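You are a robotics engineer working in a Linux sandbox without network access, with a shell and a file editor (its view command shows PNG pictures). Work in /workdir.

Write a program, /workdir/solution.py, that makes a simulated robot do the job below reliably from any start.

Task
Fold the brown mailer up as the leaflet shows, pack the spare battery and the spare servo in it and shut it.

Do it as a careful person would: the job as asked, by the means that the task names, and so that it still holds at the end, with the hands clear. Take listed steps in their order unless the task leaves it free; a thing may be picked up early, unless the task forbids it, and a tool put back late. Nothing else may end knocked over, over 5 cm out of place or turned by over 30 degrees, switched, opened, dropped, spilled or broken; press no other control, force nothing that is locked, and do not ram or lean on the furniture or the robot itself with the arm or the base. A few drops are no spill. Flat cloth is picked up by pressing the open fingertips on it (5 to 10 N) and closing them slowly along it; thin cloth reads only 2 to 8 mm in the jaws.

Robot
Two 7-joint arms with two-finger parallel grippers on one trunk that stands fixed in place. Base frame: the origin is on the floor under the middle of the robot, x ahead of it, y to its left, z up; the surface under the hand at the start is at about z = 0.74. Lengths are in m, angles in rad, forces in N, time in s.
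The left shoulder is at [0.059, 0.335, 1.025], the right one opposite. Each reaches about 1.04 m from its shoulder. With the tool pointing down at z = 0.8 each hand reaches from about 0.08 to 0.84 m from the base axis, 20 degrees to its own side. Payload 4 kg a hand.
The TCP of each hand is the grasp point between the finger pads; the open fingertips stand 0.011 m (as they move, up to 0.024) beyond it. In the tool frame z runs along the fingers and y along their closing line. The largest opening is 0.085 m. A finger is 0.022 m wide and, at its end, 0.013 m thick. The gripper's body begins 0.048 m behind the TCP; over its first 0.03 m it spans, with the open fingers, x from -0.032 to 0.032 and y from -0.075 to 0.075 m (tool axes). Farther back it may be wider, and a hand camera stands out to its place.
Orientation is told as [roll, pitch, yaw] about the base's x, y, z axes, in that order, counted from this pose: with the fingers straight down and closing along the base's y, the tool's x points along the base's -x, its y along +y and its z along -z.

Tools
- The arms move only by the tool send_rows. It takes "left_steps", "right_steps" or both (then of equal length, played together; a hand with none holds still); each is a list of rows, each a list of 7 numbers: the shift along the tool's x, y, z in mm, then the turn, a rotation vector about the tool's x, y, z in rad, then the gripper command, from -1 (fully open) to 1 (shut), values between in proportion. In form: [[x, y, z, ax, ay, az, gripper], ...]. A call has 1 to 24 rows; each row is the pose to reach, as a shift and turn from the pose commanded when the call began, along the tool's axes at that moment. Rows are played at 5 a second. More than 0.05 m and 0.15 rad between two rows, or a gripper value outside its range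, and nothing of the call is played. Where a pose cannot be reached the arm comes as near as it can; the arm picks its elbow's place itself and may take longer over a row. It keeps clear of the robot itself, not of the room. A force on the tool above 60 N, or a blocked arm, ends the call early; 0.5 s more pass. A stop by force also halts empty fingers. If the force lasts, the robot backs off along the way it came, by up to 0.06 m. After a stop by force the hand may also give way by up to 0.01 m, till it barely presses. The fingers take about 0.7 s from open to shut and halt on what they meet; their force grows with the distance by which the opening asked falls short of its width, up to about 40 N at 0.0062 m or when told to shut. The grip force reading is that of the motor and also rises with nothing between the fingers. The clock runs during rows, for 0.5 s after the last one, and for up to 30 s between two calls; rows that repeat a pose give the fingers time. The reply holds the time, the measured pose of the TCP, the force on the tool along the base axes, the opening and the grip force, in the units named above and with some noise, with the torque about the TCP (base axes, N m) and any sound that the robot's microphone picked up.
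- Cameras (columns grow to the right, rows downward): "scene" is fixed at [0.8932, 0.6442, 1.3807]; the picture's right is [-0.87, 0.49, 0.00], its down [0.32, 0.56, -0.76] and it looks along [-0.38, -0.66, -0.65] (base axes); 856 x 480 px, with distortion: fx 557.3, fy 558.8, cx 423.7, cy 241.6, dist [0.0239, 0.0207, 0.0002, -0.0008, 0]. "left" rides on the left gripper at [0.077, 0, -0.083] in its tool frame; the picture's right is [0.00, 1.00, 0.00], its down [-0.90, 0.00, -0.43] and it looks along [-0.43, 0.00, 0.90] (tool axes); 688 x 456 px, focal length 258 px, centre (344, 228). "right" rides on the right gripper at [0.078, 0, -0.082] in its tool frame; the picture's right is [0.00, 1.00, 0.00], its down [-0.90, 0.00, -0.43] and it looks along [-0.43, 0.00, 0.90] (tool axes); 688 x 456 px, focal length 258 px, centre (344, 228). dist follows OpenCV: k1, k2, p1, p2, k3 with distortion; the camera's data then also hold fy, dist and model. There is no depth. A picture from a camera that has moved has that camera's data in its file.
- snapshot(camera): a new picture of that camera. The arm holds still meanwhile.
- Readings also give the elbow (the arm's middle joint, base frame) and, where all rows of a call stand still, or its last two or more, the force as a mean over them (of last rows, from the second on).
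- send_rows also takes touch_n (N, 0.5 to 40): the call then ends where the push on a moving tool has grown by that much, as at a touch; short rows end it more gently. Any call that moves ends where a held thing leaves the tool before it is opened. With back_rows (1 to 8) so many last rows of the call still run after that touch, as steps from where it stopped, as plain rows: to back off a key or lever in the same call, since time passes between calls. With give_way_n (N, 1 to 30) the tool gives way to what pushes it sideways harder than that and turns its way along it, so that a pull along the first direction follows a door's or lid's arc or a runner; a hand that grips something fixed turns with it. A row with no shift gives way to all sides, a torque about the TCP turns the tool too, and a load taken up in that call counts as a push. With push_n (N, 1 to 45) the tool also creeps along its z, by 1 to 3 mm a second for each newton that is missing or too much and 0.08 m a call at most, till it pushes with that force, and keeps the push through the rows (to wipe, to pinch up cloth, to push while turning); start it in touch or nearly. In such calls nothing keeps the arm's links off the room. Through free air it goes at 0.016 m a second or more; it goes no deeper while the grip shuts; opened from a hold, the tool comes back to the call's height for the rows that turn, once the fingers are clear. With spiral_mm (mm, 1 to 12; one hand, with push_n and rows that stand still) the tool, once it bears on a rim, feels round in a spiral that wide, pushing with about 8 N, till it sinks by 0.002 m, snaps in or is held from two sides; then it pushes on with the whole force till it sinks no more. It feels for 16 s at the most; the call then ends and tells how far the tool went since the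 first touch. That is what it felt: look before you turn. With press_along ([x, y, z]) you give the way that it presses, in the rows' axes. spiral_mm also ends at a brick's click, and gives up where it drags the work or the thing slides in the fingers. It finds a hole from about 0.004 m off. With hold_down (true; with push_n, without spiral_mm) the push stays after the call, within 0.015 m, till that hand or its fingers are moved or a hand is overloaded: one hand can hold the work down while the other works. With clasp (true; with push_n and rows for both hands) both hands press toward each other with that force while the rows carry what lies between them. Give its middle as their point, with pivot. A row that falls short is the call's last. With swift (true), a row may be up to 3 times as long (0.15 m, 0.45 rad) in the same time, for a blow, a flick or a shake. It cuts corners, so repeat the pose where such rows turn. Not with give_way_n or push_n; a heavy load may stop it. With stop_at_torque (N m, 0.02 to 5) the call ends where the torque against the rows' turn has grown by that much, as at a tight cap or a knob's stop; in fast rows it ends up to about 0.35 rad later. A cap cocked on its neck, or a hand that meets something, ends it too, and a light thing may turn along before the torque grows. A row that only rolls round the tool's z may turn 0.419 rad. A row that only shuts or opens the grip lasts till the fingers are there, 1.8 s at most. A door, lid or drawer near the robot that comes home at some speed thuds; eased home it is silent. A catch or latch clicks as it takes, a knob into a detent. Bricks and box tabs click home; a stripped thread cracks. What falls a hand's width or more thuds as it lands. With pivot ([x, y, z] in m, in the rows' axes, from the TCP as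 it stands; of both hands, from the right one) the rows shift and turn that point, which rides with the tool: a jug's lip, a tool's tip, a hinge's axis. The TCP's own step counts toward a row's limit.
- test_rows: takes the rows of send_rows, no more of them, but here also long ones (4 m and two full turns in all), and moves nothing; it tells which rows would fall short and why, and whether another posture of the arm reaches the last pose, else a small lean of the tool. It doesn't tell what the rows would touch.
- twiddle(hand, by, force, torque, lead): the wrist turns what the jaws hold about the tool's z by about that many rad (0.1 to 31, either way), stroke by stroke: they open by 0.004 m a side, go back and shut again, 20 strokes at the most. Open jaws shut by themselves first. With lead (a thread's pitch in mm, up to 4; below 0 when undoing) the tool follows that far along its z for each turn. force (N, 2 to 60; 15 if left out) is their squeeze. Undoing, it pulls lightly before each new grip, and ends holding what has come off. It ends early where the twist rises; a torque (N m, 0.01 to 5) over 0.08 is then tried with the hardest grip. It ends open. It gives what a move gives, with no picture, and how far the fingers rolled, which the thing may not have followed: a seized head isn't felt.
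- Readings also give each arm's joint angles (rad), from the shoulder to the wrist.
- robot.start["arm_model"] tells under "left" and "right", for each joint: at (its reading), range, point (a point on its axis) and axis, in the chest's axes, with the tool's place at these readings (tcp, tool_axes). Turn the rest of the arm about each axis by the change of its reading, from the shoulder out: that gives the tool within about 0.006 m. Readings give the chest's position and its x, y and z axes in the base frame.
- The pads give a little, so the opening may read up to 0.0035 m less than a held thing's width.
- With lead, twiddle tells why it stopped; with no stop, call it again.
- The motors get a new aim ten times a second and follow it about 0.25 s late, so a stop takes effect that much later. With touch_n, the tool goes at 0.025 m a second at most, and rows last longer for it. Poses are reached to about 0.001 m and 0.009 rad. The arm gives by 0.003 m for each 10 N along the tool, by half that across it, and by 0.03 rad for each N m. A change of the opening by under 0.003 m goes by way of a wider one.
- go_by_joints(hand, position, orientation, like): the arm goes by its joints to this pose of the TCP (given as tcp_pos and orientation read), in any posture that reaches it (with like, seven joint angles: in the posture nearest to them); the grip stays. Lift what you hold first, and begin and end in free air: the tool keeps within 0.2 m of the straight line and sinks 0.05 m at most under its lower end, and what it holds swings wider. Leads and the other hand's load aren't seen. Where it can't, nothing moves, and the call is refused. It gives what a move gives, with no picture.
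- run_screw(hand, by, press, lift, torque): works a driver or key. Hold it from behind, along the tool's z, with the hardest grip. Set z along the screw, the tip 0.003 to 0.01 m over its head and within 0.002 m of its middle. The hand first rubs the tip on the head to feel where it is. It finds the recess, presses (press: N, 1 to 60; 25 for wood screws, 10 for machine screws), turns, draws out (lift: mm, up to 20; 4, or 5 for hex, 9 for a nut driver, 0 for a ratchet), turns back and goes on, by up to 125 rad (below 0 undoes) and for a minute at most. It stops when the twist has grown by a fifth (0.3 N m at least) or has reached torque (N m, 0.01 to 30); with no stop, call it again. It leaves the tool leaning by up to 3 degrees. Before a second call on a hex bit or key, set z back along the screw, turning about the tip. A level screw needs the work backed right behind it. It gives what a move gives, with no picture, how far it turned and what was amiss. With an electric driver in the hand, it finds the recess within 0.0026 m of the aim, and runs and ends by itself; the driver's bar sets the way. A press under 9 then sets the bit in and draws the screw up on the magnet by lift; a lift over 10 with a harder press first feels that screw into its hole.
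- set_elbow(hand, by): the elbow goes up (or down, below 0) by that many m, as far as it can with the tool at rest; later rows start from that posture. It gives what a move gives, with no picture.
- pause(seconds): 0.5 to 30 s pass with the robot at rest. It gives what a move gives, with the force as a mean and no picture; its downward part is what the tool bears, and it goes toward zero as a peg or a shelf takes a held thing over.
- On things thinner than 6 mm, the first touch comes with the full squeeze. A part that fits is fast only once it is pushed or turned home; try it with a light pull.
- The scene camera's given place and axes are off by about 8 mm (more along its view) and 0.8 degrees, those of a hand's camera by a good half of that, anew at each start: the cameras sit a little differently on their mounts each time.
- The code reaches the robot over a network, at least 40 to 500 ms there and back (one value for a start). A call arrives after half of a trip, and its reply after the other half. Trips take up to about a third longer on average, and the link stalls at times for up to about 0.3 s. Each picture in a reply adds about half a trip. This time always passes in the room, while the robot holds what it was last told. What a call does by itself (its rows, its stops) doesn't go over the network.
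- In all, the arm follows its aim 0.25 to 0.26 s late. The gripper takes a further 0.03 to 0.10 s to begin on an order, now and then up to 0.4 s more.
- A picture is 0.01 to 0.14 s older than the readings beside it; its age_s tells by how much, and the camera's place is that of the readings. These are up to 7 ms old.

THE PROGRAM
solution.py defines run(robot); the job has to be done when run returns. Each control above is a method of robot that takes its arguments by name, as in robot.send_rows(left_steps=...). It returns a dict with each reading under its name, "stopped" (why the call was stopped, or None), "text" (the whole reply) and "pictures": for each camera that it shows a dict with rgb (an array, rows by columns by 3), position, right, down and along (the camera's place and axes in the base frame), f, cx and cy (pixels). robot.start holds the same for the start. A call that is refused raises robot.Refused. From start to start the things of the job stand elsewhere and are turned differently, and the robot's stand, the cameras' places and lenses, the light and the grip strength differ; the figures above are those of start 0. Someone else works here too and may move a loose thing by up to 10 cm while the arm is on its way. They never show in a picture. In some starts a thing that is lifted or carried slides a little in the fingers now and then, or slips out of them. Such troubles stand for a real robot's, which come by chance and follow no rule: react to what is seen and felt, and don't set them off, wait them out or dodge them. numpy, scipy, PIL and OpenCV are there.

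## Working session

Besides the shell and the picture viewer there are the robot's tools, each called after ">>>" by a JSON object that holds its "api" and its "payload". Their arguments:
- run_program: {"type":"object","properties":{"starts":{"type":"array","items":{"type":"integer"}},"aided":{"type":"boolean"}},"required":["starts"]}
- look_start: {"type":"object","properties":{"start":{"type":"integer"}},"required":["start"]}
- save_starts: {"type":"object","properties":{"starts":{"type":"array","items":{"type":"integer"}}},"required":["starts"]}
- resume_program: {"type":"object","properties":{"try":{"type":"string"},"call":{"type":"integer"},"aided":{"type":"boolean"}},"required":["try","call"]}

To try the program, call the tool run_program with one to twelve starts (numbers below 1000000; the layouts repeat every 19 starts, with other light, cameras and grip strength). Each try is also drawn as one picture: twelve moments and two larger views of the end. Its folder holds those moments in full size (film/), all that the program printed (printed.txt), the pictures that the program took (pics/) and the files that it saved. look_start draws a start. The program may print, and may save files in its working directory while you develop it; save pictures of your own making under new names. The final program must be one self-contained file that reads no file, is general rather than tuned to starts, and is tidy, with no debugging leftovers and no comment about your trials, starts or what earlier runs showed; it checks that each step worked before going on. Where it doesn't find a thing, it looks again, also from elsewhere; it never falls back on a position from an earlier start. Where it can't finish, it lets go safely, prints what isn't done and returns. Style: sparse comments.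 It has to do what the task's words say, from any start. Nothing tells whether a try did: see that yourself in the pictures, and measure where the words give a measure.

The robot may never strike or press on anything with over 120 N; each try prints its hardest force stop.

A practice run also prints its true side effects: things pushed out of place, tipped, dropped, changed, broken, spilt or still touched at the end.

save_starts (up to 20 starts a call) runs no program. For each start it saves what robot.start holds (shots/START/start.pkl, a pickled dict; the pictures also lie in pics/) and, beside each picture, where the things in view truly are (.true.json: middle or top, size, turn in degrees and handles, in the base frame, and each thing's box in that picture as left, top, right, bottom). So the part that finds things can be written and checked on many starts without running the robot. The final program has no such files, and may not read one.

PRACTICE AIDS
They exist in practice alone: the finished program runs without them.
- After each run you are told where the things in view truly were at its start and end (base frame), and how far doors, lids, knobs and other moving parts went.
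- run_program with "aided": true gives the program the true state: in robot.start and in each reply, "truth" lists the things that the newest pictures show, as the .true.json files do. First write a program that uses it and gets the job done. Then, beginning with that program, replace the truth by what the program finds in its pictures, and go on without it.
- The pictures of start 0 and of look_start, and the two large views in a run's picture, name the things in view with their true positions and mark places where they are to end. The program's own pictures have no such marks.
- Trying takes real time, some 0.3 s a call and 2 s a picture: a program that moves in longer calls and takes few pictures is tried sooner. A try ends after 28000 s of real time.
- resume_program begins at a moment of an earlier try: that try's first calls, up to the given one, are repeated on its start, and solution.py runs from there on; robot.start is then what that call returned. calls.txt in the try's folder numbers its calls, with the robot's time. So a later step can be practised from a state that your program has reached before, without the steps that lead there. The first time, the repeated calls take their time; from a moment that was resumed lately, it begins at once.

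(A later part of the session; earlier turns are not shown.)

>>> {"api": "run_program", "payload": {"starts": [8], "aided": true}}

```text
start 8: the program ran to its end; ended at 19 s after 14 calls; force stops 0; side effects: none; picture: runs/002_start8/film.png
truly, at the start (base frame, m): brown mailer middle [0.363, 0.096, 0.741], turned -106.0 degrees; spare battery middle [0.561, -0.058, 0.748], turned 131.0 degrees; brown mailer inside top [0.367, 0.095, 0.743], turned -106.0 degrees; spare servo middle [0.434, -0.165, 0.749], turned -67.0 degrees; brown mailer left back ear middle [0.458, 0.167, 0.741], turned to 0.0 degrees (shut 90.0, open 0.0); brown mailer left lid wing middle [0.526, 0.138, 0.741], turned to 0.0 degrees (shut 90.0, open 0.0); brown mailer left inner wall middle [0.408, 0.253, 0.741], turned to -0.0 degrees (shut 90.0, open 0.0); brown mailer left wall top middle [0.4, 0.225, 0.741], turned to -0.0 degrees (shut 90.0, open 0.0); brown mailer left outer wall middle [0.392, 0.197, 0.741], turned to -0.0 degrees (shut 90.0, open 0.0); brown mailer back wall middle [0.433, 0.076, 0.741], turned to -0.0 degrees (shut 90.0, open 0.0); brown mailer lid middle [0.502, 0.056, 0.741], turned to -0.0 degrees (shut 90.0, open 0.0); brown mailer left front ear middle [0.321, 0.207, 0.741], turned to -0.0 degrees (shut 90.0, open 0.0); brown mailer tuck flap middle [0.567, 0.037, 0.741], turned to -0.0 degrees (shut 90.0, open 0.0); mailer leaflet middle [0.764, 0.077, 0.873], turned -82.0 degrees; brown mailer front wall middle [0.293, 0.116, 0.741], turned to 0.0 degrees (shut 90.0, open 0.0); brown mailer right inner wall middle [0.318, -0.062, 0.741], turned to -0.0 degrees (shut 90.0, open 0.0)
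truly, at the end (base frame, m): brown mailer middle [0.363, 0.096, 0.741], turned -106.0 degrees; spare battery middle [0.561, -0.058, 0.748], turned 131.0 degrees; brown mailer inside top [0.367, 0.095, 0.743], turned -106.0 degrees; spare servo middle [0.434, -0.165, 0.749], turned -67.0 degrees; brown mailer back wall middle [0.433, 0.076, 0.741], turned to -0.0 degrees (shut 90.0, open 0.0); brown mailer left back ear middle [0.458, 0.167, 0.741], turned to 0.0 degrees (shut 90.0, open 0.0); brown mailer left outer wall middle [0.392, 0.197, 0.741], turned to -0.0 degrees (shut 90.0, open 0.0); brown mailer front wall middle [0.293, 0.116, 0.741], turned to 0.0 degrees (shut 90.0, open 0.0); brown mailer lid middle [0.502, 0.056, 0.741], turned to -0.0 degrees (shut 90.0, open 0.0); brown mailer right back ear middle [0.406, -0.015, 0.741], turned to 0.0 degrees (shut 90.0, open 0.0); brown mailer right outer wall middle [0.334, -0.005, 0.741], turned to -0.0 degrees (shut 90.0, open 0.0); brown mailer left wall top middle [0.4, 0.225, 0.741], turned to -0.0 degrees (shut 90.0, open 0.0); brown mailer left lid wing middle [0.526, 0.138, 0.741], turned to 0.0 degrees (shut 90.0, open 0.0); brown mailer left front ear middle [0.321, 0.207, 0.741], turned to -0.0 degrees (shut 90.0, open 0.0); brown mailer right lid wing middle [0.478, -0.027, 0.741], turned to 0.0 degrees (shut 90.0, open 0.0); brown mailer right wall top middle [0.326, -0.034, 0.741], turned to -0.0 degrees (shut 90.0, open 0.0)
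truly, parts that move: brown mailer left back ear turns from 90 (shut) to 0 (open) degrees: 0 at the start, 0 to 0 on the way, 0 at the end; brown mailer left lid wing turns from 90 (shut) to 0 (open) degrees: 0 at the start, 0 to 0 on the way, 0 at the end; brown mailer left inner wall turns from 90 (shut) to 0 (open) degrees: -0 at the start, -0 to -0 on the way, -0 at the end; brown mailer left wall top turns from 90 (shut) to 0 (open) degrees: -0 at the start, -0 to -0 on the way, -0 at the end; brown mailer left outer wall turns from 90 (shut) to 0 (open) degrees: -0 at the start, -0 to -0 on the way, -0 at the end; brown mailer back wall turns from 90 (shut) to 0 (open) degrees: -0 at the start, -0 to -0 on the way, -0 at the end; brown mailer lid turns from 90 (shut) to 0 (open) degrees: -0 at the start, -0 to -0 on the way, -0 at the end; brown mailer left front ear turns from 90 (shut) to 0 (open) degrees: -0 at the start, -0 to -0 on the way, -0 at the end
017], 'yaw': -67.0, 'tilt': 0, 'foot_top_z': [0.74, 0.757]}
{'name': 'brown mailer back wall', 'centre': [0.433, 0.076, 0.741], 'moves': 'turns', 'axis': [-0.28, -0.96, 0.0], 'pivot': [0.408, 0.083, 0.741], 'now': -0.0, 'shut_open': [90.0, 0.0]}
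{'name': 'brown mailer left back ear', 'centre': [0.458, 0.167, 0.741], 'handles': [[0.459, 0.182, 0.741]], 'moves': 'turns', 'axis': [0.96, -0.28, 0.0], 'pivot': [0.455, 0.147, 0.741], 'now': 0.0, 'shut_open': [90.0, 0.0]}
{'name': 'brown mailer left outer wall', 'centre': [0.392, 0.197, 0.741], 'moves': 'turns', 'axis': [0.96, -0.28, 0.0], 'pivot': [0.385, 0.171, 0.741], 'now': -0.0, 'shut_open': [90.0, 0.0]}
{'name': 'brown mailer front wall', 'centre': [0.293, 0.116, 0.741], 'moves': 'turns', 'axis': [0.28, 0.96, 0.0], 'pivot': [0.318, 0.109, 0.741], 'now': 0.0, 'shut_open': [90.0, 0.0]}
{'name': 'brown mailer lid', 'centre': [0.502, 0.056, 0.741], 'moves': 'turns', 'axis': [-0.28, -0.96, 0.0], 'pivot': [0.459, 0.068, 0.741], 'now': -0.0, 'shut_open': [90.0, 0.0]}
{'name': 'brown mailer right back ear', 'centre': [0.406, -0.015, 0.741], 'handles': [[0.398, -0.028, 0.741]], 'moves': 'turns', 'axis': [-0.96, 0.28, 0.0], 'pivot': [0.413, 0.003, 0.741], 'now': 0.0, 'shut_open': [90.0, 0.0]}
{'name': 'brown mailer right outer wall', 'centre': [0.334, -0.005, 0.741], 'moves': 'turns', 'axis': [-0.96, 0.28, 0.0], 'pivot': [0.342, 0.021, 0.741], 'now': -0.0, 'shut_open': [90.0, 0.0]}
{'name': 'brown mailer left wall top', 'centre': [0.4, 0.225, 0.741], 'moves': 'turns', 'axis': [0.96, -0.28, 0.0], 'pivot': [0.399, 0.222, 0.741], 'now': -0.0, 'shut_open': [90.0, 0.0]}
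{'name': 'brown mailer left lid wing', 'centre': [0.526, 0.138, 0.741], 'handles': [[0.539, 0.152, 0.741]], 'moves': 'turns', 'axis': [0.96, -0.28, 0.0], 'pivot': [0.519, 0.121, 0.741], 'now': 0.0, 'shut_open': [90.0, 0.0]}
{'name': 'brown mailer left front ear', 'centre': [0.321, 0.207, 0.741], 'handles': [[0.328, 0.22, 0.741]], 'moves': 'turns', 'axis': [0.96, -0.28, 0.0], 'pivot': [0.313, 0.188, 0.741], 'now': -0.0, 'shut_open': [90.0, 0.0]}
{'name': 'brown mailer right lid wing', 'centre': [0.478, -0.027, 0.741], 'handles': [[0.482, -0.046, 0.741]], 'moves': 'turns', 'axis': [-0.96, 0.28, 0.0], 'pivot': [0.482, -0.008, 0.741], 'now': 0.0, 'shut_open': [90.0, 0.0]}
{'name': 'brown mailer right wall top', 'centre': [0.326, -0.034, 0.741], 'moves': 'turns', 'axis': [-0.96, 0.28, 0.0], 'pivot': [0.327, -0.03, 0.741], 'now': -0.0, 'shut_open': [90.0, 0.0]}
```

```bash
cd /workdir; ls -R runs/002_start8; cat runs/002_start8/calls.txt; python3 -c "
from PIL import Image
import glob
f=sorted(glob.glob('runs/002_start8/pics/*left.png'));print(f)
"
```

```text
runs/002_start8:
calls.txt
film
film.png
pics
printed.txt
solution.py

runs/002_start8/film:
00_0s.png
01_0s.png
02_7s.png
03_7s.png
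04_7s.png
05_12s.png
06_12s.png
07_19s.png
08_19s.png
09_19s.png
10_19s.png
11_19s.png

runs/002_start8/pics:
000_left.json
000_left.png
000_right.json
000_right.png
000_scene.json
000_scene.png
002_left.json
002_left.png
004_left.json
004_left.png
007_left.json
007_left.png
009_left.json
009_left.png
012_left.json
012_left.png
014_left.json
014_left.png
017_left.json
017_left.png
1 2.7 s go_by_joints
2 3.0 s snapshot
3 4.5 s go_by_joints
4 4.7 s snapshot
5 6.6 s go_by_joints
6 7.0 s snapshot
7 9.3 s go_by_joints
8 9.5 s snapshot
9 12.0 s go_by_joints
10 12.3 s snapshot
11 15.4 s go_by_joints
12 15.7 s snapshot
13 18.4 s go_by_joints
14 18.7 s snapshot
['runs/002_start8/pics/000_left.png', 'runs/002_start8/pics/002_left.png', 'runs/002_start8/pics/004_left.png', 'runs/002_start8/pics/007_left.png', 'runs/002_start8/pics/009_left.png', 'runs/002_start8/pics/012_left.png', 'runs/002_start8/pics/014_left.png', 'runs/002_start8/pics/017_left.png']
```

```bash
cd /workdir; python3 -c "
from PIL import Image
W=Image.new('RGB',(688*2,456*3))
for j,n in enumerate(['002','004','007','009','012','014']):
    im=Image.open(f'runs/002_start8/pics/{n}_left.png')
    if j<5: im=im.rotate(180)
    W.paste(im,((j%2)*688,(j//2)*456))
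W.save('tmp/a.png')
"
```

```text
(no output)
```

View /workdir/tmp/a.png

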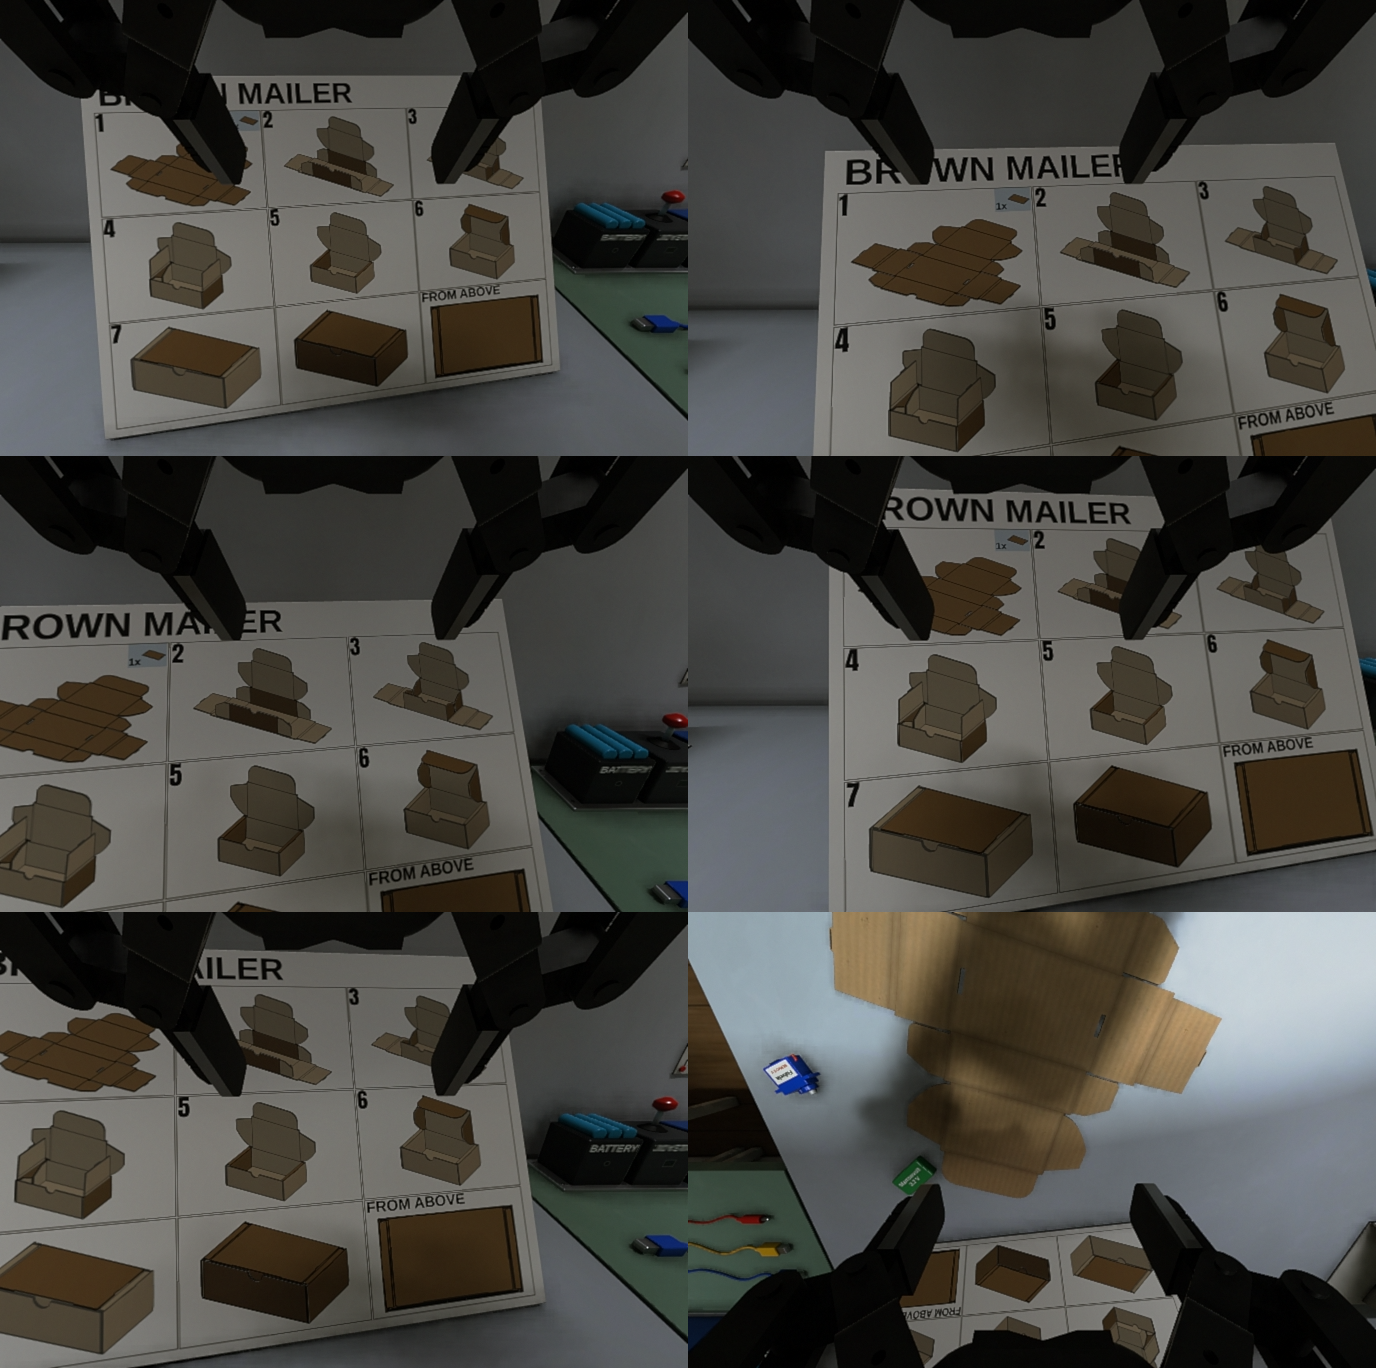

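```bash
cd /workdir; cat > tmp/geo.py <<'EOF'
import json,pickle,numpy as np,collections
acc=collections.defaultdict(list)
for i in range(19):
    T={}
    for c in ['scene','left','right']:
        for t in json.load(open(f'shots/{i}/pics/000_{c}.true.json'))['things']: T[t['name']]=t
    m=T['brown mailer']; c=np.array(m['centre']); a=np.radians(m['yaw'])
    R=np.array([[np.cos(a),-np.sin(a),0],[np.sin(a),np.cos(a),0],[0,0,1]])
    for n,t in T.items():
        if n.startswith('brown mailer '):
            for k in ['centre','pivot','top']:
                if k in t: acc[n,k].append(R.T@(np.array(t[k])-c))
            if 'handles' in t: acc[n,'handle'].append(R.T@(np.array(t['handles'][0])-c))
            if 'axis' in t: acc[n,'axis'].append(R.T@np.array(t['axis'])/1000)
for k in sorted(acc): print(k,len(acc[k]),np.round(np.mean(acc[k],0)*1000,1),np.round(np.std(acc[k],0)*1000,1))
EOF
python3 tmp/geo.py
cat > tmp/rect.py <<'EOF'
import json,numpy as np,cv2
def rect(png,c,yaw,z=0.743,x0=-.21,x1=.21,y0=-.12,y1=.25,s=3000):
    cam=json.load(open(png.replace('.png','.json'))); im=cv2.imread(png)
    a=np.radians(yaw)
    X,Y=np.meshgrid(np.arange(x0,x1,1/s),np.arange(y1,y0,-1/s))
    P=np.stack([c[0]+X*np.cos(a)-Y*np.sin(a),c[1]+X*np.sin(a)+Y*np.cos(a),z+0*X],-1)-cam['position']
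    d=P@cam['along']; u=P@cam['right']/d; v=P@cam['down']/d
    if 'dist' in cam:
        k1,k2,p1,p2,k3=cam['dist']; r=u*u+v*v; g=1+k1*r+k2*r*r+k3*r**3
        u,v=u*g+2*p1*u*v+p2*(r+2*u*u),v*g+p1*(r+2*v*v)+2*p2*u*v
    return cv2.remap(im,(u*cam['f']+cam['cx']).astype('f4'),(v*cam.get('fy',cam['f'])+cam['cy']).astype('f4'),cv2.INTER_CUBIC)
if __name__=='__main__':
    a=rect('runs/002_start8/pics/014_left.png',[.363,.096],-106)
    b=rect('runs/002_start8/pics/017_left.png',[.363,.096],-106)
    cv2.imwrite('tmp/a.png',np.hstack([a,b]))
EOF
python3 tmp/rect.py
```

```text
('brown mailer back wall', 'axis') 15 [ 1. -0.  0.] [0. 0. 0.]
('brown mailer back wall', 'centre') 15 [ 0.1 73.1  0. ] [0.6 0.5 0. ]
('brown mailer back wall', 'pivot') 15 [-0.1 46.5  0. ] [0.4 0.6 0. ]
('brown mailer front wall', 'axis') 8 [-1.  0.  0.] [0. 0. 0.]
('brown mailer front wall', 'centre') 8 [ -0.1 -72.5   0. ] [0.4 0.5 0. ]
('brown mailer front wall', 'pivot') 8 [ -0.2 -46.4   0. ] [0.3 0.4 0. ]
('brown mailer inside', 'top') 19 [-0.   3.9  2. ] [0.3 0.4 0. ]
('brown mailer left back ear', 'axis') 15 [0. 1. 0.] [0. 0. 0.]
('brown mailer left back ear', 'centre') 15 [-94.7  71.5   0. ] [0.5 0.6 0. ]
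('brown mailer left back ear', 'handle') 15 [-109.3   67.8    0. ] [0.5 0.8 0. ]
('brown mailer left back ear', 'pivot') 15 [-74.6  73.8   0. ] [0.5 0.7 0. ]
('brown mailer left front ear', 'axis') 12 [0. 1. 0.] [0. 0. 0.]
('brown mailer left front ear', 'centre') 12 [-95.1 -71.4   0. ] [0.6 0.5 0. ]
('brown mailer left front ear', 'handle') 12 [-109.7  -67.5    0. ] [0.5 0.7 0. ]
('brown mailer left front ear', 'pivot') 12 [-75.1 -73.9   0. ] [0.6 0.5 0. ]
('brown mailer left inner wall', 'axis') 12 [0. 1. 0.] [0. 0. 0.]
('brown mailer left inner wall', 'centre') 12 [-1.638e+02 -1.000e-01  0.000e+00] [0.3 1.  0. ]
('brown mailer left inner wall', 'handle') 12 [-1.823e+02 -1.000e-01  0.000e+00] [0.4 0.9 0. ]
('brown mailer left inner wall', 'pivot') 12 [-1.382e+02 -1.000e-01  0.000e+00] [0.4 0.9 0. ]
('brown mailer left lid wing', 'axis') 15 [0. 1. 0.] [0. 0. 0.]
('brown mailer left lid wing', 'centre') 15 [-85.7 144.7   0. ] [0.9 0.8 0. ]
('brown mailer left lid wing', 'handle') 15 [-102.7  153.9    0. ] [1.  0.8 0. ]
('brown mailer left lid wing', 'pivot') 15 [-66.8 142.8   0. ] [0.9 0.6 0. ]
('brown mailer left outer wall', 'axis') 14 [0. 1. 0.] [0. 0. 0.]
('brown mailer left outer wall', 'centre') 14 [-105.1   -0.     0. ] [0.3 0.7 0. ]
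('brown mailer left outer wall', 'pivot') 14 [-78.4  -0.1   0. ] [0.3 0.7 0. ]
('brown mailer left wall top', 'axis') 13 [0. 1. 0.] [0. 0. 0.]
('brown mailer left wall top', 'centre') 13 [-1.349e+02 -1.000e-01  0.000e+00] [0.4 0.8 0. ]
('brown mailer left wall top', 'pivot') 13 [-131.4   -0.2    0. ] [0.4 0.8 0. ]
('brown mailer lid', 'axis') 15 [ 1. -0.  0.] [0. 0. 0.]
('brown mailer lid', 'centre') 15 [1.000e-01 1.444e+02 0.000e+00] [0.9 0.3 0. ]
('brown mailer lid', 'pivot') 15 [ 0.2 99.6  0. ] [0.7 0.5 0. ]
('brown mailer right back ear', 'axis') 12 [-0. -1.  0.] [0. 0. 0.]
('brown mailer right back ear', 'centre') 12 [95.  71.2  0. ] [0.5 0.8 0. ]
('brown mailer right back ear', 'handle') 12 [109.7  67.4   0. ] [0.4 0.5 0. ]
('brown mailer right back ear', 'pivot') 12 [75.  73.5  0. ] [0.4 0.6 0. ]
('brown mailer right front ear', 'axis') 7 [-0. -1.  0.] [0. 0. 0.]
('brown mailer right front ear', 'centre') 7 [ 94.7 -71.7   0. ] [0.4 0.6 0. ]
('brown mailer right front ear', 'handle') 7 [109.3 -67.7   0. ] [0.3 0.6 0. ]
('brown mailer right front ear', 'pivot') 7 [ 74.7 -73.9   0. ] [0.4 0.3 0. ]
('brown mailer right inner wall', 'axis') 15 [-0. -1.  0.] [0. 0. 0.]
('brown mailer right inner wall', 'centre') 15 [163.8  -0.6   0. ] [0.4 1.  0. ]
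('brown mailer right inner wall', 'handle') 15 [182.3  -0.6   0. ] [0.3 1.  0. ]
('brown mailer right inner wall', 'pivot') 15 [138.2  -0.2   0. ] [0.3 0.8 0. ]
('brown mailer right lid wing', 'axis') 11 [-0. -1.  0.] [0. 0. 0.]
('brown mailer right lid wing', 'centre') 11 [ 86.7 144.1   0. ] [0.7 0.6 0. ]
('brown mailer right lid wing', 'handle') 11 [103.6 153.2   0. ] [0.8 0.5 0. ]
('brown mailer right lid wing', 'pivot') 11 [ 67.8 142.4   0. ] [0.7 0.5 0. ]
('brown mailer right outer wall', 'axis') 10 [-0. -1.  0.] [0. 0. 0.]
('brown mailer right outer wall', 'centre') 10 [105.1  -0.3   0. ] [0.3 0.5 0. ]
('brown mailer right outer wall', 'pivot') 10 [78.2 -0.6  0. ] [0.4 0.5 0. ]
('brown mailer right wall top', 'axis') 13 [-0. -1.  0.] [0. 0. 0.]
('brown mailer right wall top', 'centre') 13 [134.9  -0.6   0. ] [0.4 0.8 0. ]
('brown mailer right wall top', 'pivot') 13 [131.3  -0.5   0. ] [0.3 0.8 0. ]
('brown mailer tuck flap', 'axis') 11 [ 1. -0.  0.] [0. 0. 0.]
('brown mailer tuck flap', 'centre') 11 [  0.8 212.1   0. ] [1.2 0.5 0. ]
('brown mailer tuck flap', 'handle') 11 [  0.8 227.4   0. ] [1.1 0.5 0. ]
('brown mailer tuck flap', 'pivot') 11 [  0.8 189.1   0. ] [1.  0.5 0. ]
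```

View /workdir/tmp/a.png

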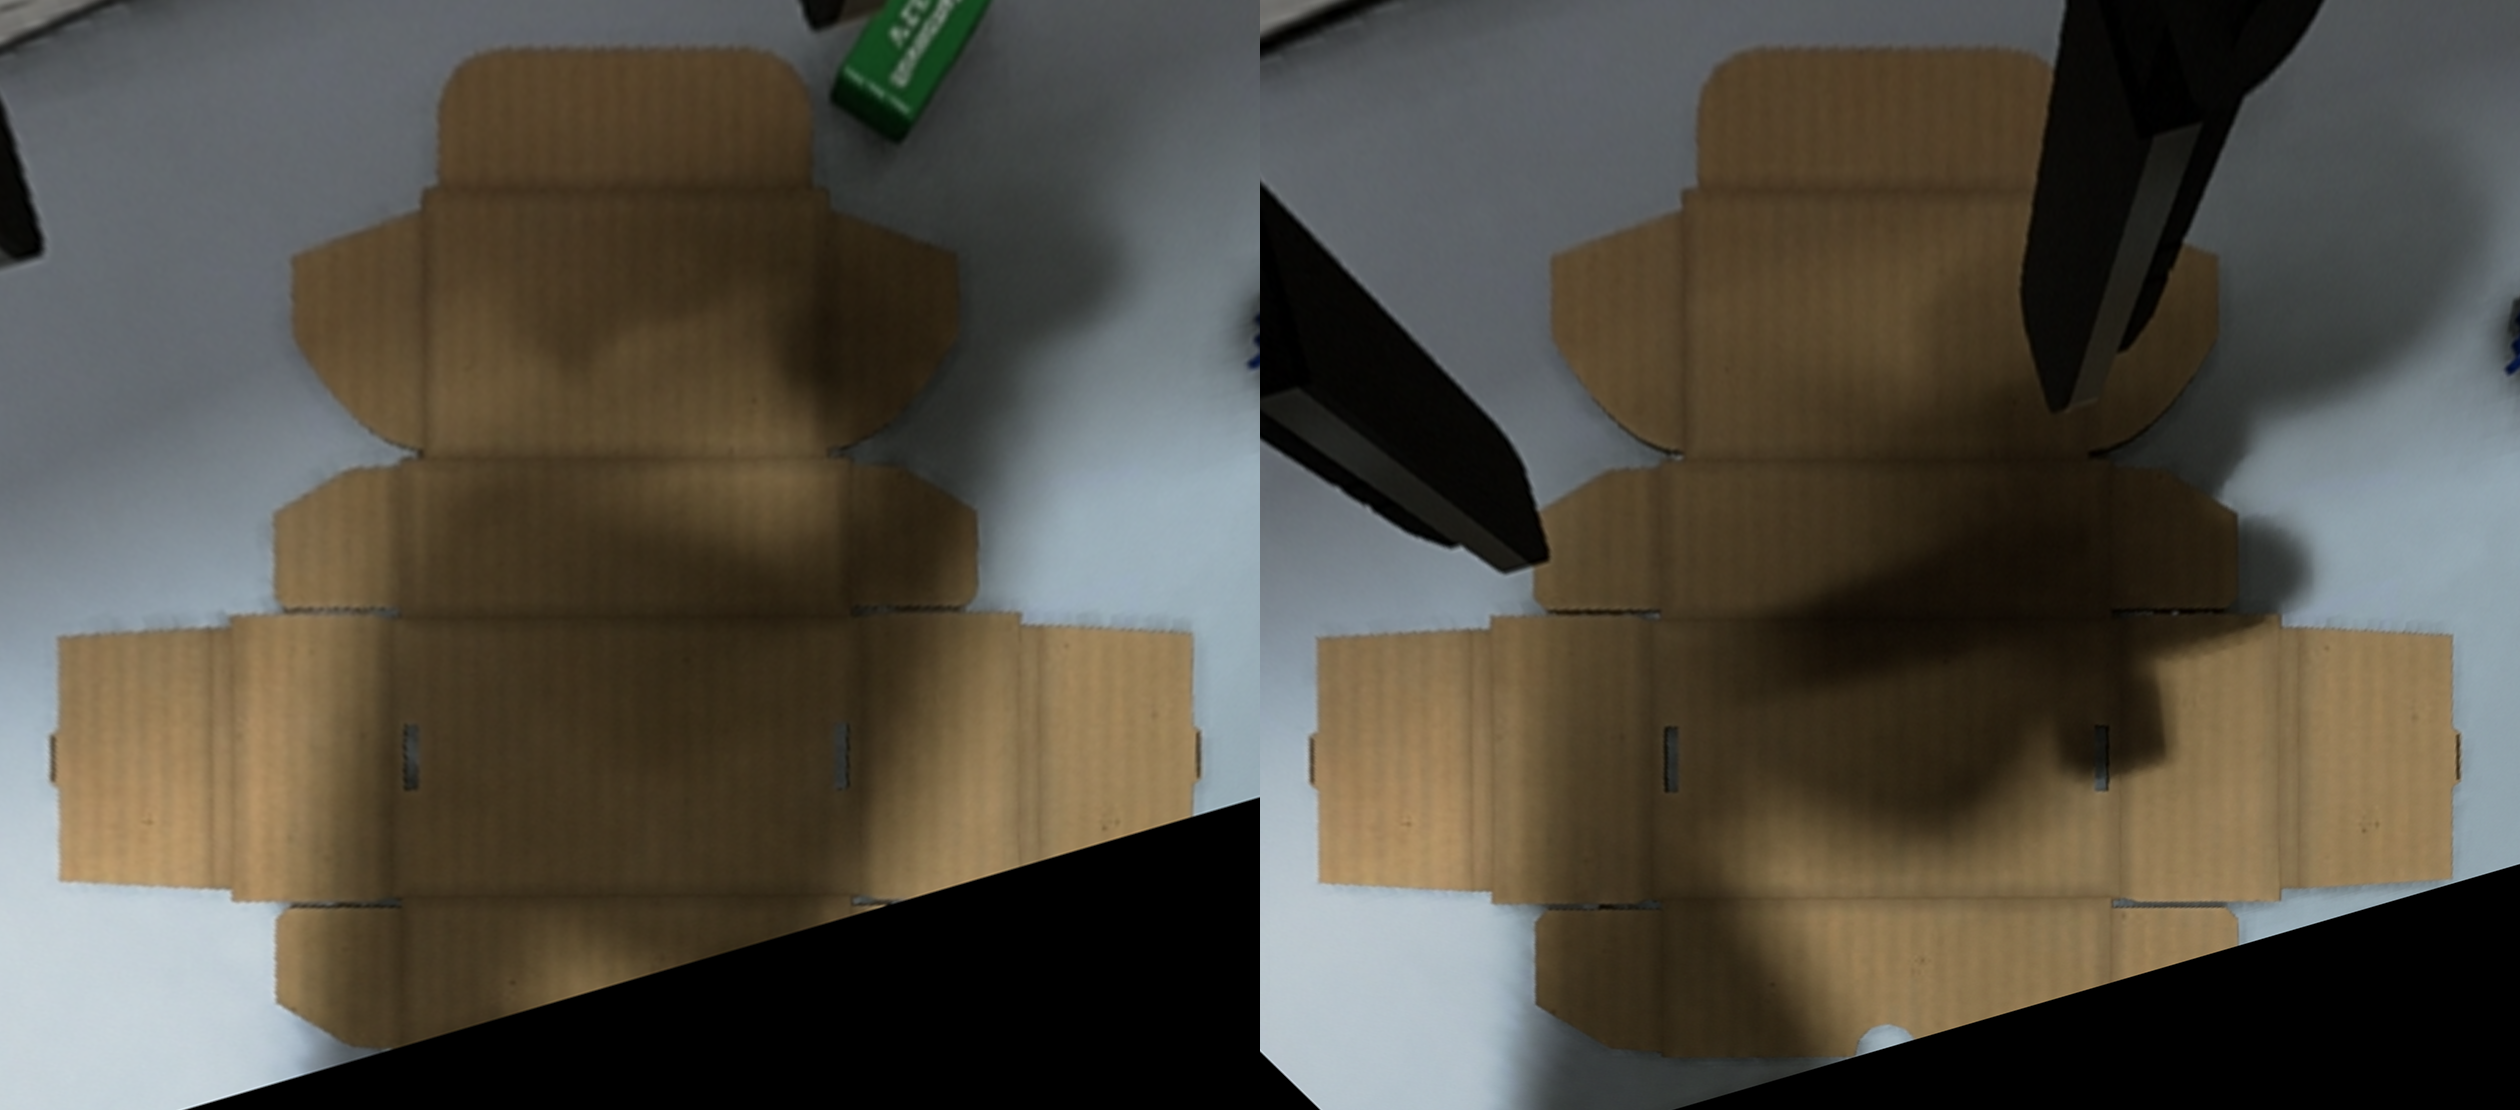

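```bash
cd /workdir; sed -n 2,24p runs/002_start8/printed.txt | cut -c1-200; python3 -c "
from PIL import Image
print(Image.open('runs/002_start8/film.png').size,Image.open('runs/002_start8/film/11_19s.png').size)"
```

```text
clock: 2.7
left_tcp_pos: [0.6506, 0.0768, 0.9759]
left_orientation: [0.002, -0.61, 0.002]
left_ft_force: [1.1, 0.0, -0.7]
left_ft_torque: [0.01, 0.03, -0.03]
left_finger_gap: 0.0849
left_grasp_force: 0.0
left_joint angles: [0.337, 0.559, -0.332, 1.557, 0.846, 0.682, 1.986]
left_elbow: [0.2713, 0.2624, 1.3847]
right_tcp_pos: [0.4249, -0.1762, 1.0671]
right_orientation: [0.002, -0.002, 0.0]
right_ft_force: [0.1, 0.4, 0.4]
right_ft_torque: [-0.01, -0.01, 0.01]
right_finger_gap: 0.0853
right_grasp_force: 0.0
right_joint angles: [-0.209, 0.3, -0.815, 1.534, 0.22, 1.4, 2.522]
right_elbow: [0.1773, -0.3627, 1.4285]
chest position: [-0.0001, 0.0001, 1.0249]
chest axes: [[1.0, 0.0, 0.0], [0.0, 1.0, 0.0], [0.0, 0.0, 1.0]]
dict_keys(['stopped', 'text', 'taken', 'truth', 'pictures'])
clock: 4.5
left_tcp_pos: [0.7124, 0.1509, 1.0108]
left_orientation: [0.004, -0.745, 0.0]
(1280, 1000) (640, 400)
```

View /workdir/runs/002_start8/film.png

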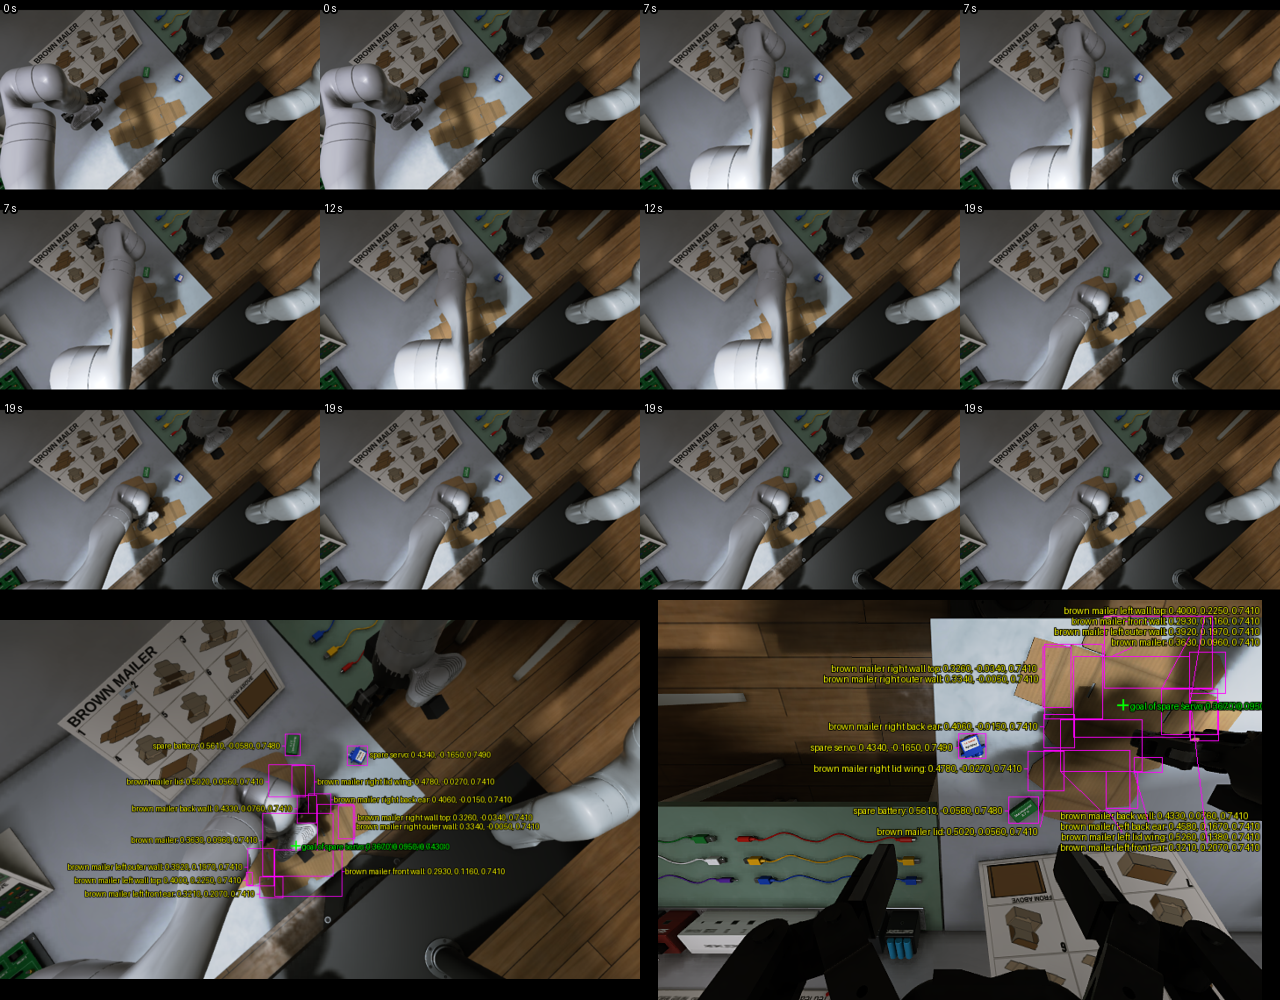

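```bash
cd /workdir; mkdir -p dev; cat > dev/lib0.py <<'EOF'
import numpy as np
from scipy.spatial.transform import Rotation as Rot
np.set_printoptions(precision=1,suppress=True,linewidth=200)
DOWN=np.diag([-1.,1.,-1.])
def rpy(R): return Rot.from_matrix(R@DOWN.T).as_euler('xyz').tolist()
def from_rpy(a): return Rot.from_euler('xyz',a).as_matrix()@DOWN
def rot(axis,deg):
    if isinstance(axis,str): axis=np.eye(3)['xyz'.index(axis)]
    axis=np.array(axis,float)
    return Rot.from_rotvec(axis/np.linalg.norm(axis)*np.radians(deg)).as_matrix()
def V(*a): return np.array(a,float)
def grip_of(gap): return float(np.clip(1-2*gap/85.,-1,1))
class Rig:
    "mm everywhere"
    def __init__(s,robot):
        s.robot=robot; s.last=robot.start; s.cmd={}; s.gap={}
        for h in ('left','right'):
            s.sync(h); g=s.last[h+'_finger_gap']*1000; s.gap[h]=85. if g>83 else 0. if g<2 else g
        s.T={}; s.note(robot.start)
    def note(s,r):
        for t in r.get('truth') or []: s.T[t['name'].replace('brown mailer ','')]=dict(t,at=s.last['clock'])
    def pos(s,h): return np.array(s.last[h+'_tcp_pos'])*1000
    def ori(s,h): return from_rpy(s.last[h+'_orientation'])
    def force(s,h): return np.array(s.last[h+'_ft_force'])
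    def sync(s,h): s.cmd[h]=(s.pos(h),s.ori(h))
    def snap(s,cam):
        r=s.robot.snapshot(camera=cam); s.note(r); s.fresh=[t['name'].replace('brown mailer ','') for t in r.get('truth') or []]; return r['pictures'][cam]
    def angles(s,*cams):
        seen=set()
        for c in cams: s.snap(c); seen|=set(s.fresh)
        short=lambda n:''.join(w[0] for w in n.split()).upper()
        m=s.T['brown mailer']
        print('  t=%.0f'%s.last['clock'],m['centre'],m['yaw'],m['tilt'],' '.join('%s=%.0f'%(short(n),s.T[n]['now']) for n in sorted(seen) if 'now' in s.T[n]))
    def play(s,paths,**kw):
        n=max(len(p) for p in paths.values())
        paths={h:list(p)+[p[-1]]*(n-len(p)) for h,p in paths.items()}
        for i in range(0,n,24):
            args={}
            for h,p in paths.items():
                p0,R0=s.cmd[h]
                args[h+'_steps']=[[*map(float,R0.T@(q-p0)),*map(float,Rot.from_matrix(R0.T@R).as_rotvec()),grip_of(g)] for q,R,g in p[i:i+24]]
            s.last=s.robot.send_rows(**args,**kw)
            for h,p in paths.items():
                q,R,g=p[i:i+24][-1]; s.cmd[h]=(q,R); s.gap[h]=g
            if s.last['stopped'] or 'push_n' in kw:
                for h in paths: s.sync(h)
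                if s.last['stopped']: return s.last['stopped']
    def path(s,h,ways,step=25,turn=.12):
        p0,R0=s.cmd[h]; g0=s.gap[h]; out=[]
        for w in ways:
            p,R,g=(list(w)+[None,None])[:3]
            p=p0 if p is None else np.array(p,float); R=R0 if R is None else R; g=g0 if g is None else g
            rv=Rot.from_matrix(R0.T@R).as_rotvec()
            n=max(1,int(np.ceil(max(np.linalg.norm(p-p0)/step,np.linalg.norm(rv)/turn))))
            out+=[(p0+(p-p0)*k/n,R0@Rot.from_rotvec(rv*k/n).as_matrix(),g0+(g-g0)*k/n) for k in range(1,n+1)]
            p0,R0,g0=p,R,g
        return out
    def go(s,h,p=None,R=None,g=None,step=25,**kw): return s.play({h:s.path(h,[(p,R,g)],step)},**kw)
    def via(s,h,ways,step=25,**kw): return s.play({h:s.path(h,ways,step)},**kw)
    def joints(s,h,p,R,**kw):
        s.last=s.robot.go_by_joints(hand=h,position=(np.array(p)/1000).tolist(),orientation=rpy(R),**kw); s.cmd[h]=(np.array(p,float),R)
    def extra(s): return [l for l in s.last['text'].split('\n') if not l.startswith(('left_','right_','chest','clock'))]
EOF
cat > dev/e1.py <<'EOF'
def run(robot):
    r=Rig(robot); h='left'
    P=V(450,420,800)
    r.go(h,P+V(0,0,50),DOWN,0)
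    def touch(R,g,z):
        r.go(h,V(450,420,z+10),R,g); r.go(h,V(450,420,z))
        c=r.cmd[h][0]
        st=r.go(h,V(450,420,z-20),step=1,touch_n=2)
        print(np.round(np.degrees(rpy(R))),g,'gap',r.last[h+'_finger_gap'],st,r.pos(h)-V(450,420,740),r.force(h),np.degrees(r.last[h+'_orientation']),r.last[h+'_ft_torque'])
        r.go(h,r.pos(h)+V(0,0,15)); print('     after +15',r.pos(h)-r.cmd[h][0])
    touch(DOWN,0,770); print(r.extra())
    for g in (20,40,60,85): touch(DOWN,g,768)
    for a in (10,20,30,45): touch(rot('y',-a)@DOWN,0,773)
    for a in (10,20,30,45): touch(rot('x',a)@DOWN,0,774)
    r.go(h,V(450,420,850),DOWN,0); r.snap('left')
EOF
cat dev/lib0.py dev/e1.py > solution.py
```

```text
(no output)
```

>>> {"api": "run_program", "payload": {"starts": [16], "aided": true}}

```text
start 16: the program ran to its end; ended at 85 s after 55 calls; force stops 0; side effects: none; picture: runs/003_start16/film.png
truly, at the start (base frame, m): brown mailer middle [0.46, 0.121, 0.741], turned -97.0 degrees; spare battery middle [0.61, -0.096, 0.748], turned -108.0 degrees; brown mailer inside top [0.464, 0.121, 0.743], turned -97.0 degrees; spare servo middle [0.468, -0.167, 0.749], turned -28.0 degrees; brown mailer right inner wall middle [0.438, -0.041, 0.741], turned to -0.0 degrees (shut 90.0, open 0.0); brown mailer left wall top middle [0.477, 0.255, 0.741], turned to -0.0 degrees (shut 90.0, open 0.0); brown mailer left outer wall middle [0.473, 0.226, 0.741], turned to -0.0 degrees (shut 90.0, open 0.0); brown mailer left inner wall middle [0.481, 0.284, 0.741], turned to -0.0 degrees (shut 90.0, open 0.0); brown mailer left back ear middle [0.543, 0.206, 0.741], turned to 0.0 degrees (shut 90.0, open 0.0); brown mailer right wall top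 middle [0.442, -0.012, 0.741], turned to -0.0 degrees (shut 90.0, open 0.0); brown mailer left front ear middle [0.401, 0.225, 0.741], turned to -0.0 degrees (shut 90.0, open 0.0); brown mailer right back ear middle [0.518, 0.018, 0.741], turned to 0.0 degrees (shut 90.0, open 0.0); brown mailer right outer wall middle [0.446, 0.017, 0.741], turned to -0.0 degrees (shut 90.0, open 0.0); brown mailer right lid wing middle [0.592, 0.017, 0.741], turned to 0.0 degrees (shut 90.0, open 0.0); brown mailer left lid wing middle [0.614, 0.188, 0.741], turned to 0.0 degrees (shut 90.0, open 0.0); brown mailer back wall middle [0.532, 0.112, 0.741], turned to -0.0 degrees (shut 90.0, open 0.0)
truly, at the end (base frame, m): brown mailer middle [0.46, 0.121, 0.741], turned -97.0 degrees; spare battery middle [0.61, -0.096, 0.748], turned -108.0 degrees; brown mailer inside top [0.464, 0.121, 0.743], turned -97.0 degrees; spare servo middle [0.468, -0.167, 0.749], turned -28.0 degrees; plug-in relay middle [0.448, 0.568, 0.755], turned -97.0 degrees; brown mailer left inner wall middle [0.481, 0.284, 0.741], turned to -0.0 degrees (shut 90.0, open 0.0); push-on knob middle [0.378, 0.567, 0.748], turned -94.0 degrees; brown mailer left wall top middle [0.477, 0.255, 0.741], turned to -0.0 degrees (shut 90.0, open 0.0); brown mailer left outer wall middle [0.473, 0.226, 0.741], turned to -0.0 degrees (shut 90.0, open 0.0); brown mailer left front ear middle [0.401, 0.225, 0.741], turned to -0.0 degrees (shut 90.0, open 0.0); plug-in relay middle [0.448, 0.633, 0.755], turned -93.0 degrees; thumb nut middle [0.378, 0.621, 0.746], turned 90.0 degrees; brown mailer left back ear middle [0.543, 0.206, 0.741], turned to 0.0 degrees (shut 90.0, open 0.0); brown mailer left lid wing middle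 [0.614, 0.188, 0.741], turned to 0.0 degrees (shut 90.0, open 0.0); brown mailer front wall middle [0.388, 0.131, 0.741], turned to 0.0 degrees (shut 90.0, open 0.0); brown mailer right inner wall middle [0.438, -0.041, 0.741], turned to -0.0 degrees (shut 90.0, open 0.0)
truly, parts that move: brown mailer right inner wall turns from 90 (shut) to 0 (open) degrees: -0 at the start, -0 to -0 on the way, -0 at the end; brown mailer left wall top turns from 90 (shut) to 0 (open) degrees: -0 at the start, -0 to -0 on the way, -0 at the end; brown mailer left outer wall turns from 90 (shut) to 0 (open) degrees: -0 at the start, -0 to -0 on the way, -0 at the end; brown mailer left inner wall turns from 90 (shut) to 0 (open) degrees: -0 at the start, -0 to -0 on the way, -0 at the end; brown mailer left back ear turns from 90 (shut) to 0 (open) degrees: 0 at the start, 0 to 0 on the way, 0 at the end; brown mailer right wall top turns from 90 (shut) to 0 (open) degrees: -0 at the start, -0 to -0 on the way, -0 at the end; brown mailer left front ear turns from 90 (shut) to 0 (open) degrees: -0 at the start, -0 to -0 on the way, -0 at the end; brown mailer right back ear turns from 90 (shut) to 0 (open) degrees: 0 at the start, 0 to 0 on the way, 0 at the end
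manded pose now lies on the row's line, as far along as the tool got [ 0.6 -0.4 11. ] [ 0.8 -0.2  0.3] [0.  0.2 0.1] [-0.01, 0.03, 0.01]
     after +15 [ 0.7  0.5 -1. ]
[  0. -10.   0.] 0 gap 0.0 stopped in row 10 (left hand): the force on the tool changed by as much as was asked; the commanded pose now lies on the row's line, as far along as the tool got [-0.7  0.1 25.5] [-0.2 -0.7  0.3] [  0.4 -10.2   0.2] [-0.03, 0.01, 0.0]
     after +15 [ 0.5  0.  -0.2]
[  0. -20.   0.] 0 gap 0.0 stopped in row 9 (left hand): the force on the tool changed by as much as was asked; the commanded pose now lies on the row's line, as far along as the tool got [ 0.7 -0.6 26.2] [-1.2  0.4  0.3] [ -0.3 -19.9  -0.1] [-0.01, -0.02, 0.01]
     after +15 [0.  0.  0.2]
[  0. -30.   0.] 0 gap 0.0 stopped in row 9 (left hand): the force on the tool changed by as much as was asked; the commanded pose now lies on the row's line, as far along as the tool got [-0.7  0.6 26. ] [ 0.5  0.1 -0.1] [  0.3 -29.7  -0.2] [-0.01, -0.01, -0.03]
     after +15 [ 0.9  0.  -0.4]
[  0. -45.   0.] 0 gap 0.0 stopped in row 8 (left hand): the force on the tool changed by as much as was asked; the commanded pose now lies on the row's line, as far along as the tool got [ 0.5  2.2 26.1] [-0.7 -1.3  0.9] [ -0.5 -32.3   0.2] [0.01, -0.06, 0.02]
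     after +15 [-0.1 -0.2 -0.7]
[10.  0.  0.] 0 gap 0.0 stopped in row 12 (left hand): the force on the tool changed by as much as was asked; the commanded pose now lies on the row's line, as far along as the tool got [ 0.3 -0.3 24.7] [-0.3 -0.2 -0.3] [10.1 -0.1  0.1] [0.03, -0.03, 0.02]
     after +15 [-0.6  0.7 -0.6]
[20.  0.  0.] 0 gap 0.0 stopped in row 12 (left hand): the force on the tool changed by as much as was asked; the commanded pose now lies on the row's line, as far along as the tool got [ 0.8 -0.1 24.8] [ 1.2 -0.3  0.4] [19.8  0.1 -0.3] [0.03, 0.01, -0.01]
     after +15 [-1.3  0.2 -0.1]
[30.  0.  0.] 0 gap 0.0 stopped in row 11 (left hand): the force on the tool changed by as much as was asked; the commanded pose now lies on the row's line, as far along as the tool got [-1.5  0.5 24.6] [0.1 0.1 0.4] [30.2  0.2 -0.1] [-0.02, 0.03, -0.02]
     after +15 [ 0.3 -0.5  0.6]
[45.  0.  0.] 0 gap 0.0 stopped in row 14 (left hand): the force on the tool changed by as much as was asked; the commanded pose now lies on the row's line, as far along as the tool got [ 0.6  0.7 23.1] [-0.2 -0.1 -0.1] [44.9 -0.1  0.2] [-0.02, 0.03, -0.06]
     after +15 [-0.1 -0.3 -0.4]
```

```bash
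cd /workdir; sed 's/stopped in row.*tool got//' runs/003_start16/printed.txt | head -12 | cut -c1-400; cat runs/003_start16/calls.txt | head -8
```

```text
[0. 0. 0.] 0 gap 0.0002  [-0.2  0.4 23.9] [ 0.  -0.4  0.4] [ 0.1 -0.1  0.1] [-0.02, 0.0, -0.03]
     after +15 [-0.7  0.  -0.2]
["left joints allow a turn about the tool's z of: [0.698, -6.283]"]
[0. 0. 0.] 20 gap 0.0203  [ 0.1 -0.8 24.2] [0.8 0.2 0.3] [ 0.1 -0.1  0.1] [-0.01, 0.0, 0.01]
     after +15 [-0.5  0.   0.3]
[0. 0. 0.] 40 gap 0.0401  [ 0.   0.7 22.6] [ 0.5  0.9 -0.4] [ 0.   0.3 -0.4] [-0.01, 0.01, 0.03]
     after +15 [ 0.1 -0.3  0.1]
[0. 0. 0.] 60 gap 0.0598  [-0.4 -0.3 19.2] [ 0.1 -0.7  0.9] [-0.3 -0.3  0.1] [0.04, 0.0, 0.01]
     after +15 [0.1 0.  1.2]
[0. 0. 0.] 85 gap 0.0846  [ 0.6 -0.4 11. ] [ 0.8 -0.2  0.3] [0.  0.2 0.1] [-0.01, 0.03, 0.01]
     after +15 [ 0.7  0.5 -1. ]
[  0. -10.   0.] 0 gap 0.0  [-0.7  0.1 25.5] [-0.2 -0.7  0.3] [  0.4 -10.2   0.2] [-0.03, 0.01, 0.0]
1 3.1 s send_rows
2 4.5 s send_rows
3 5.4 s send_rows
4 7.9 s send_rows
5 8.8 s send_rows
6 9.8 s send_rows
7 10.7 s send_rows
8 12.6 s send_rows
```

```bash
cd /workdir; cat >> dev/lib0.py <<'EOF'
CAM_AXES=np.array([[0,1,0],[-.903,0,-.4295],[-.4295,0,.903]]).T
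CAM_AT=V(77.5,0,-82.5)
def unit(v): v=np.array(v,float); return v/np.linalg.norm(v)
def cam_pose(at,target,up):
    d=unit(np.array(target,float)-at); right=unit(np.cross(d,up)); down=np.cross(d,right)
    R=Rot.from_matrix(np.array([right,down,d]).T@CAM_AXES.T).as_matrix()
    return np.array(at,float)-R@CAM_AT,R
EOF
cat > dev/e2.py <<'EOF'
def run(robot):
    r=Rig(robot)
    P=V(480,150,950)
    r.go('left',P,DOWN,0)
    p,R=cam_pose(P+V(0,-230,20),P+V(0,0,20),V(0,0,-1))
    p,R=cam_pose(P+V(0,-230,60),P+V(0,0,60),V(0,0,1))
    print(p,R)
    r.joints('right',p,R); print(r.last['right_joint angles'])
    r.snap('right')
    r.go('left',P,rot('z',90)@DOWN,0); r.snap('right')
    r.go('left',g=85); r.go('left'); r.snap('right')
    r.go('left',g=40); r.go('left');r.snap('right')
    r.go('left',g=0); r.go('left');r.snap('left')
EOF
cat dev/lib0.py dev/e2.py > solution.py
```

```text
(no output)
```

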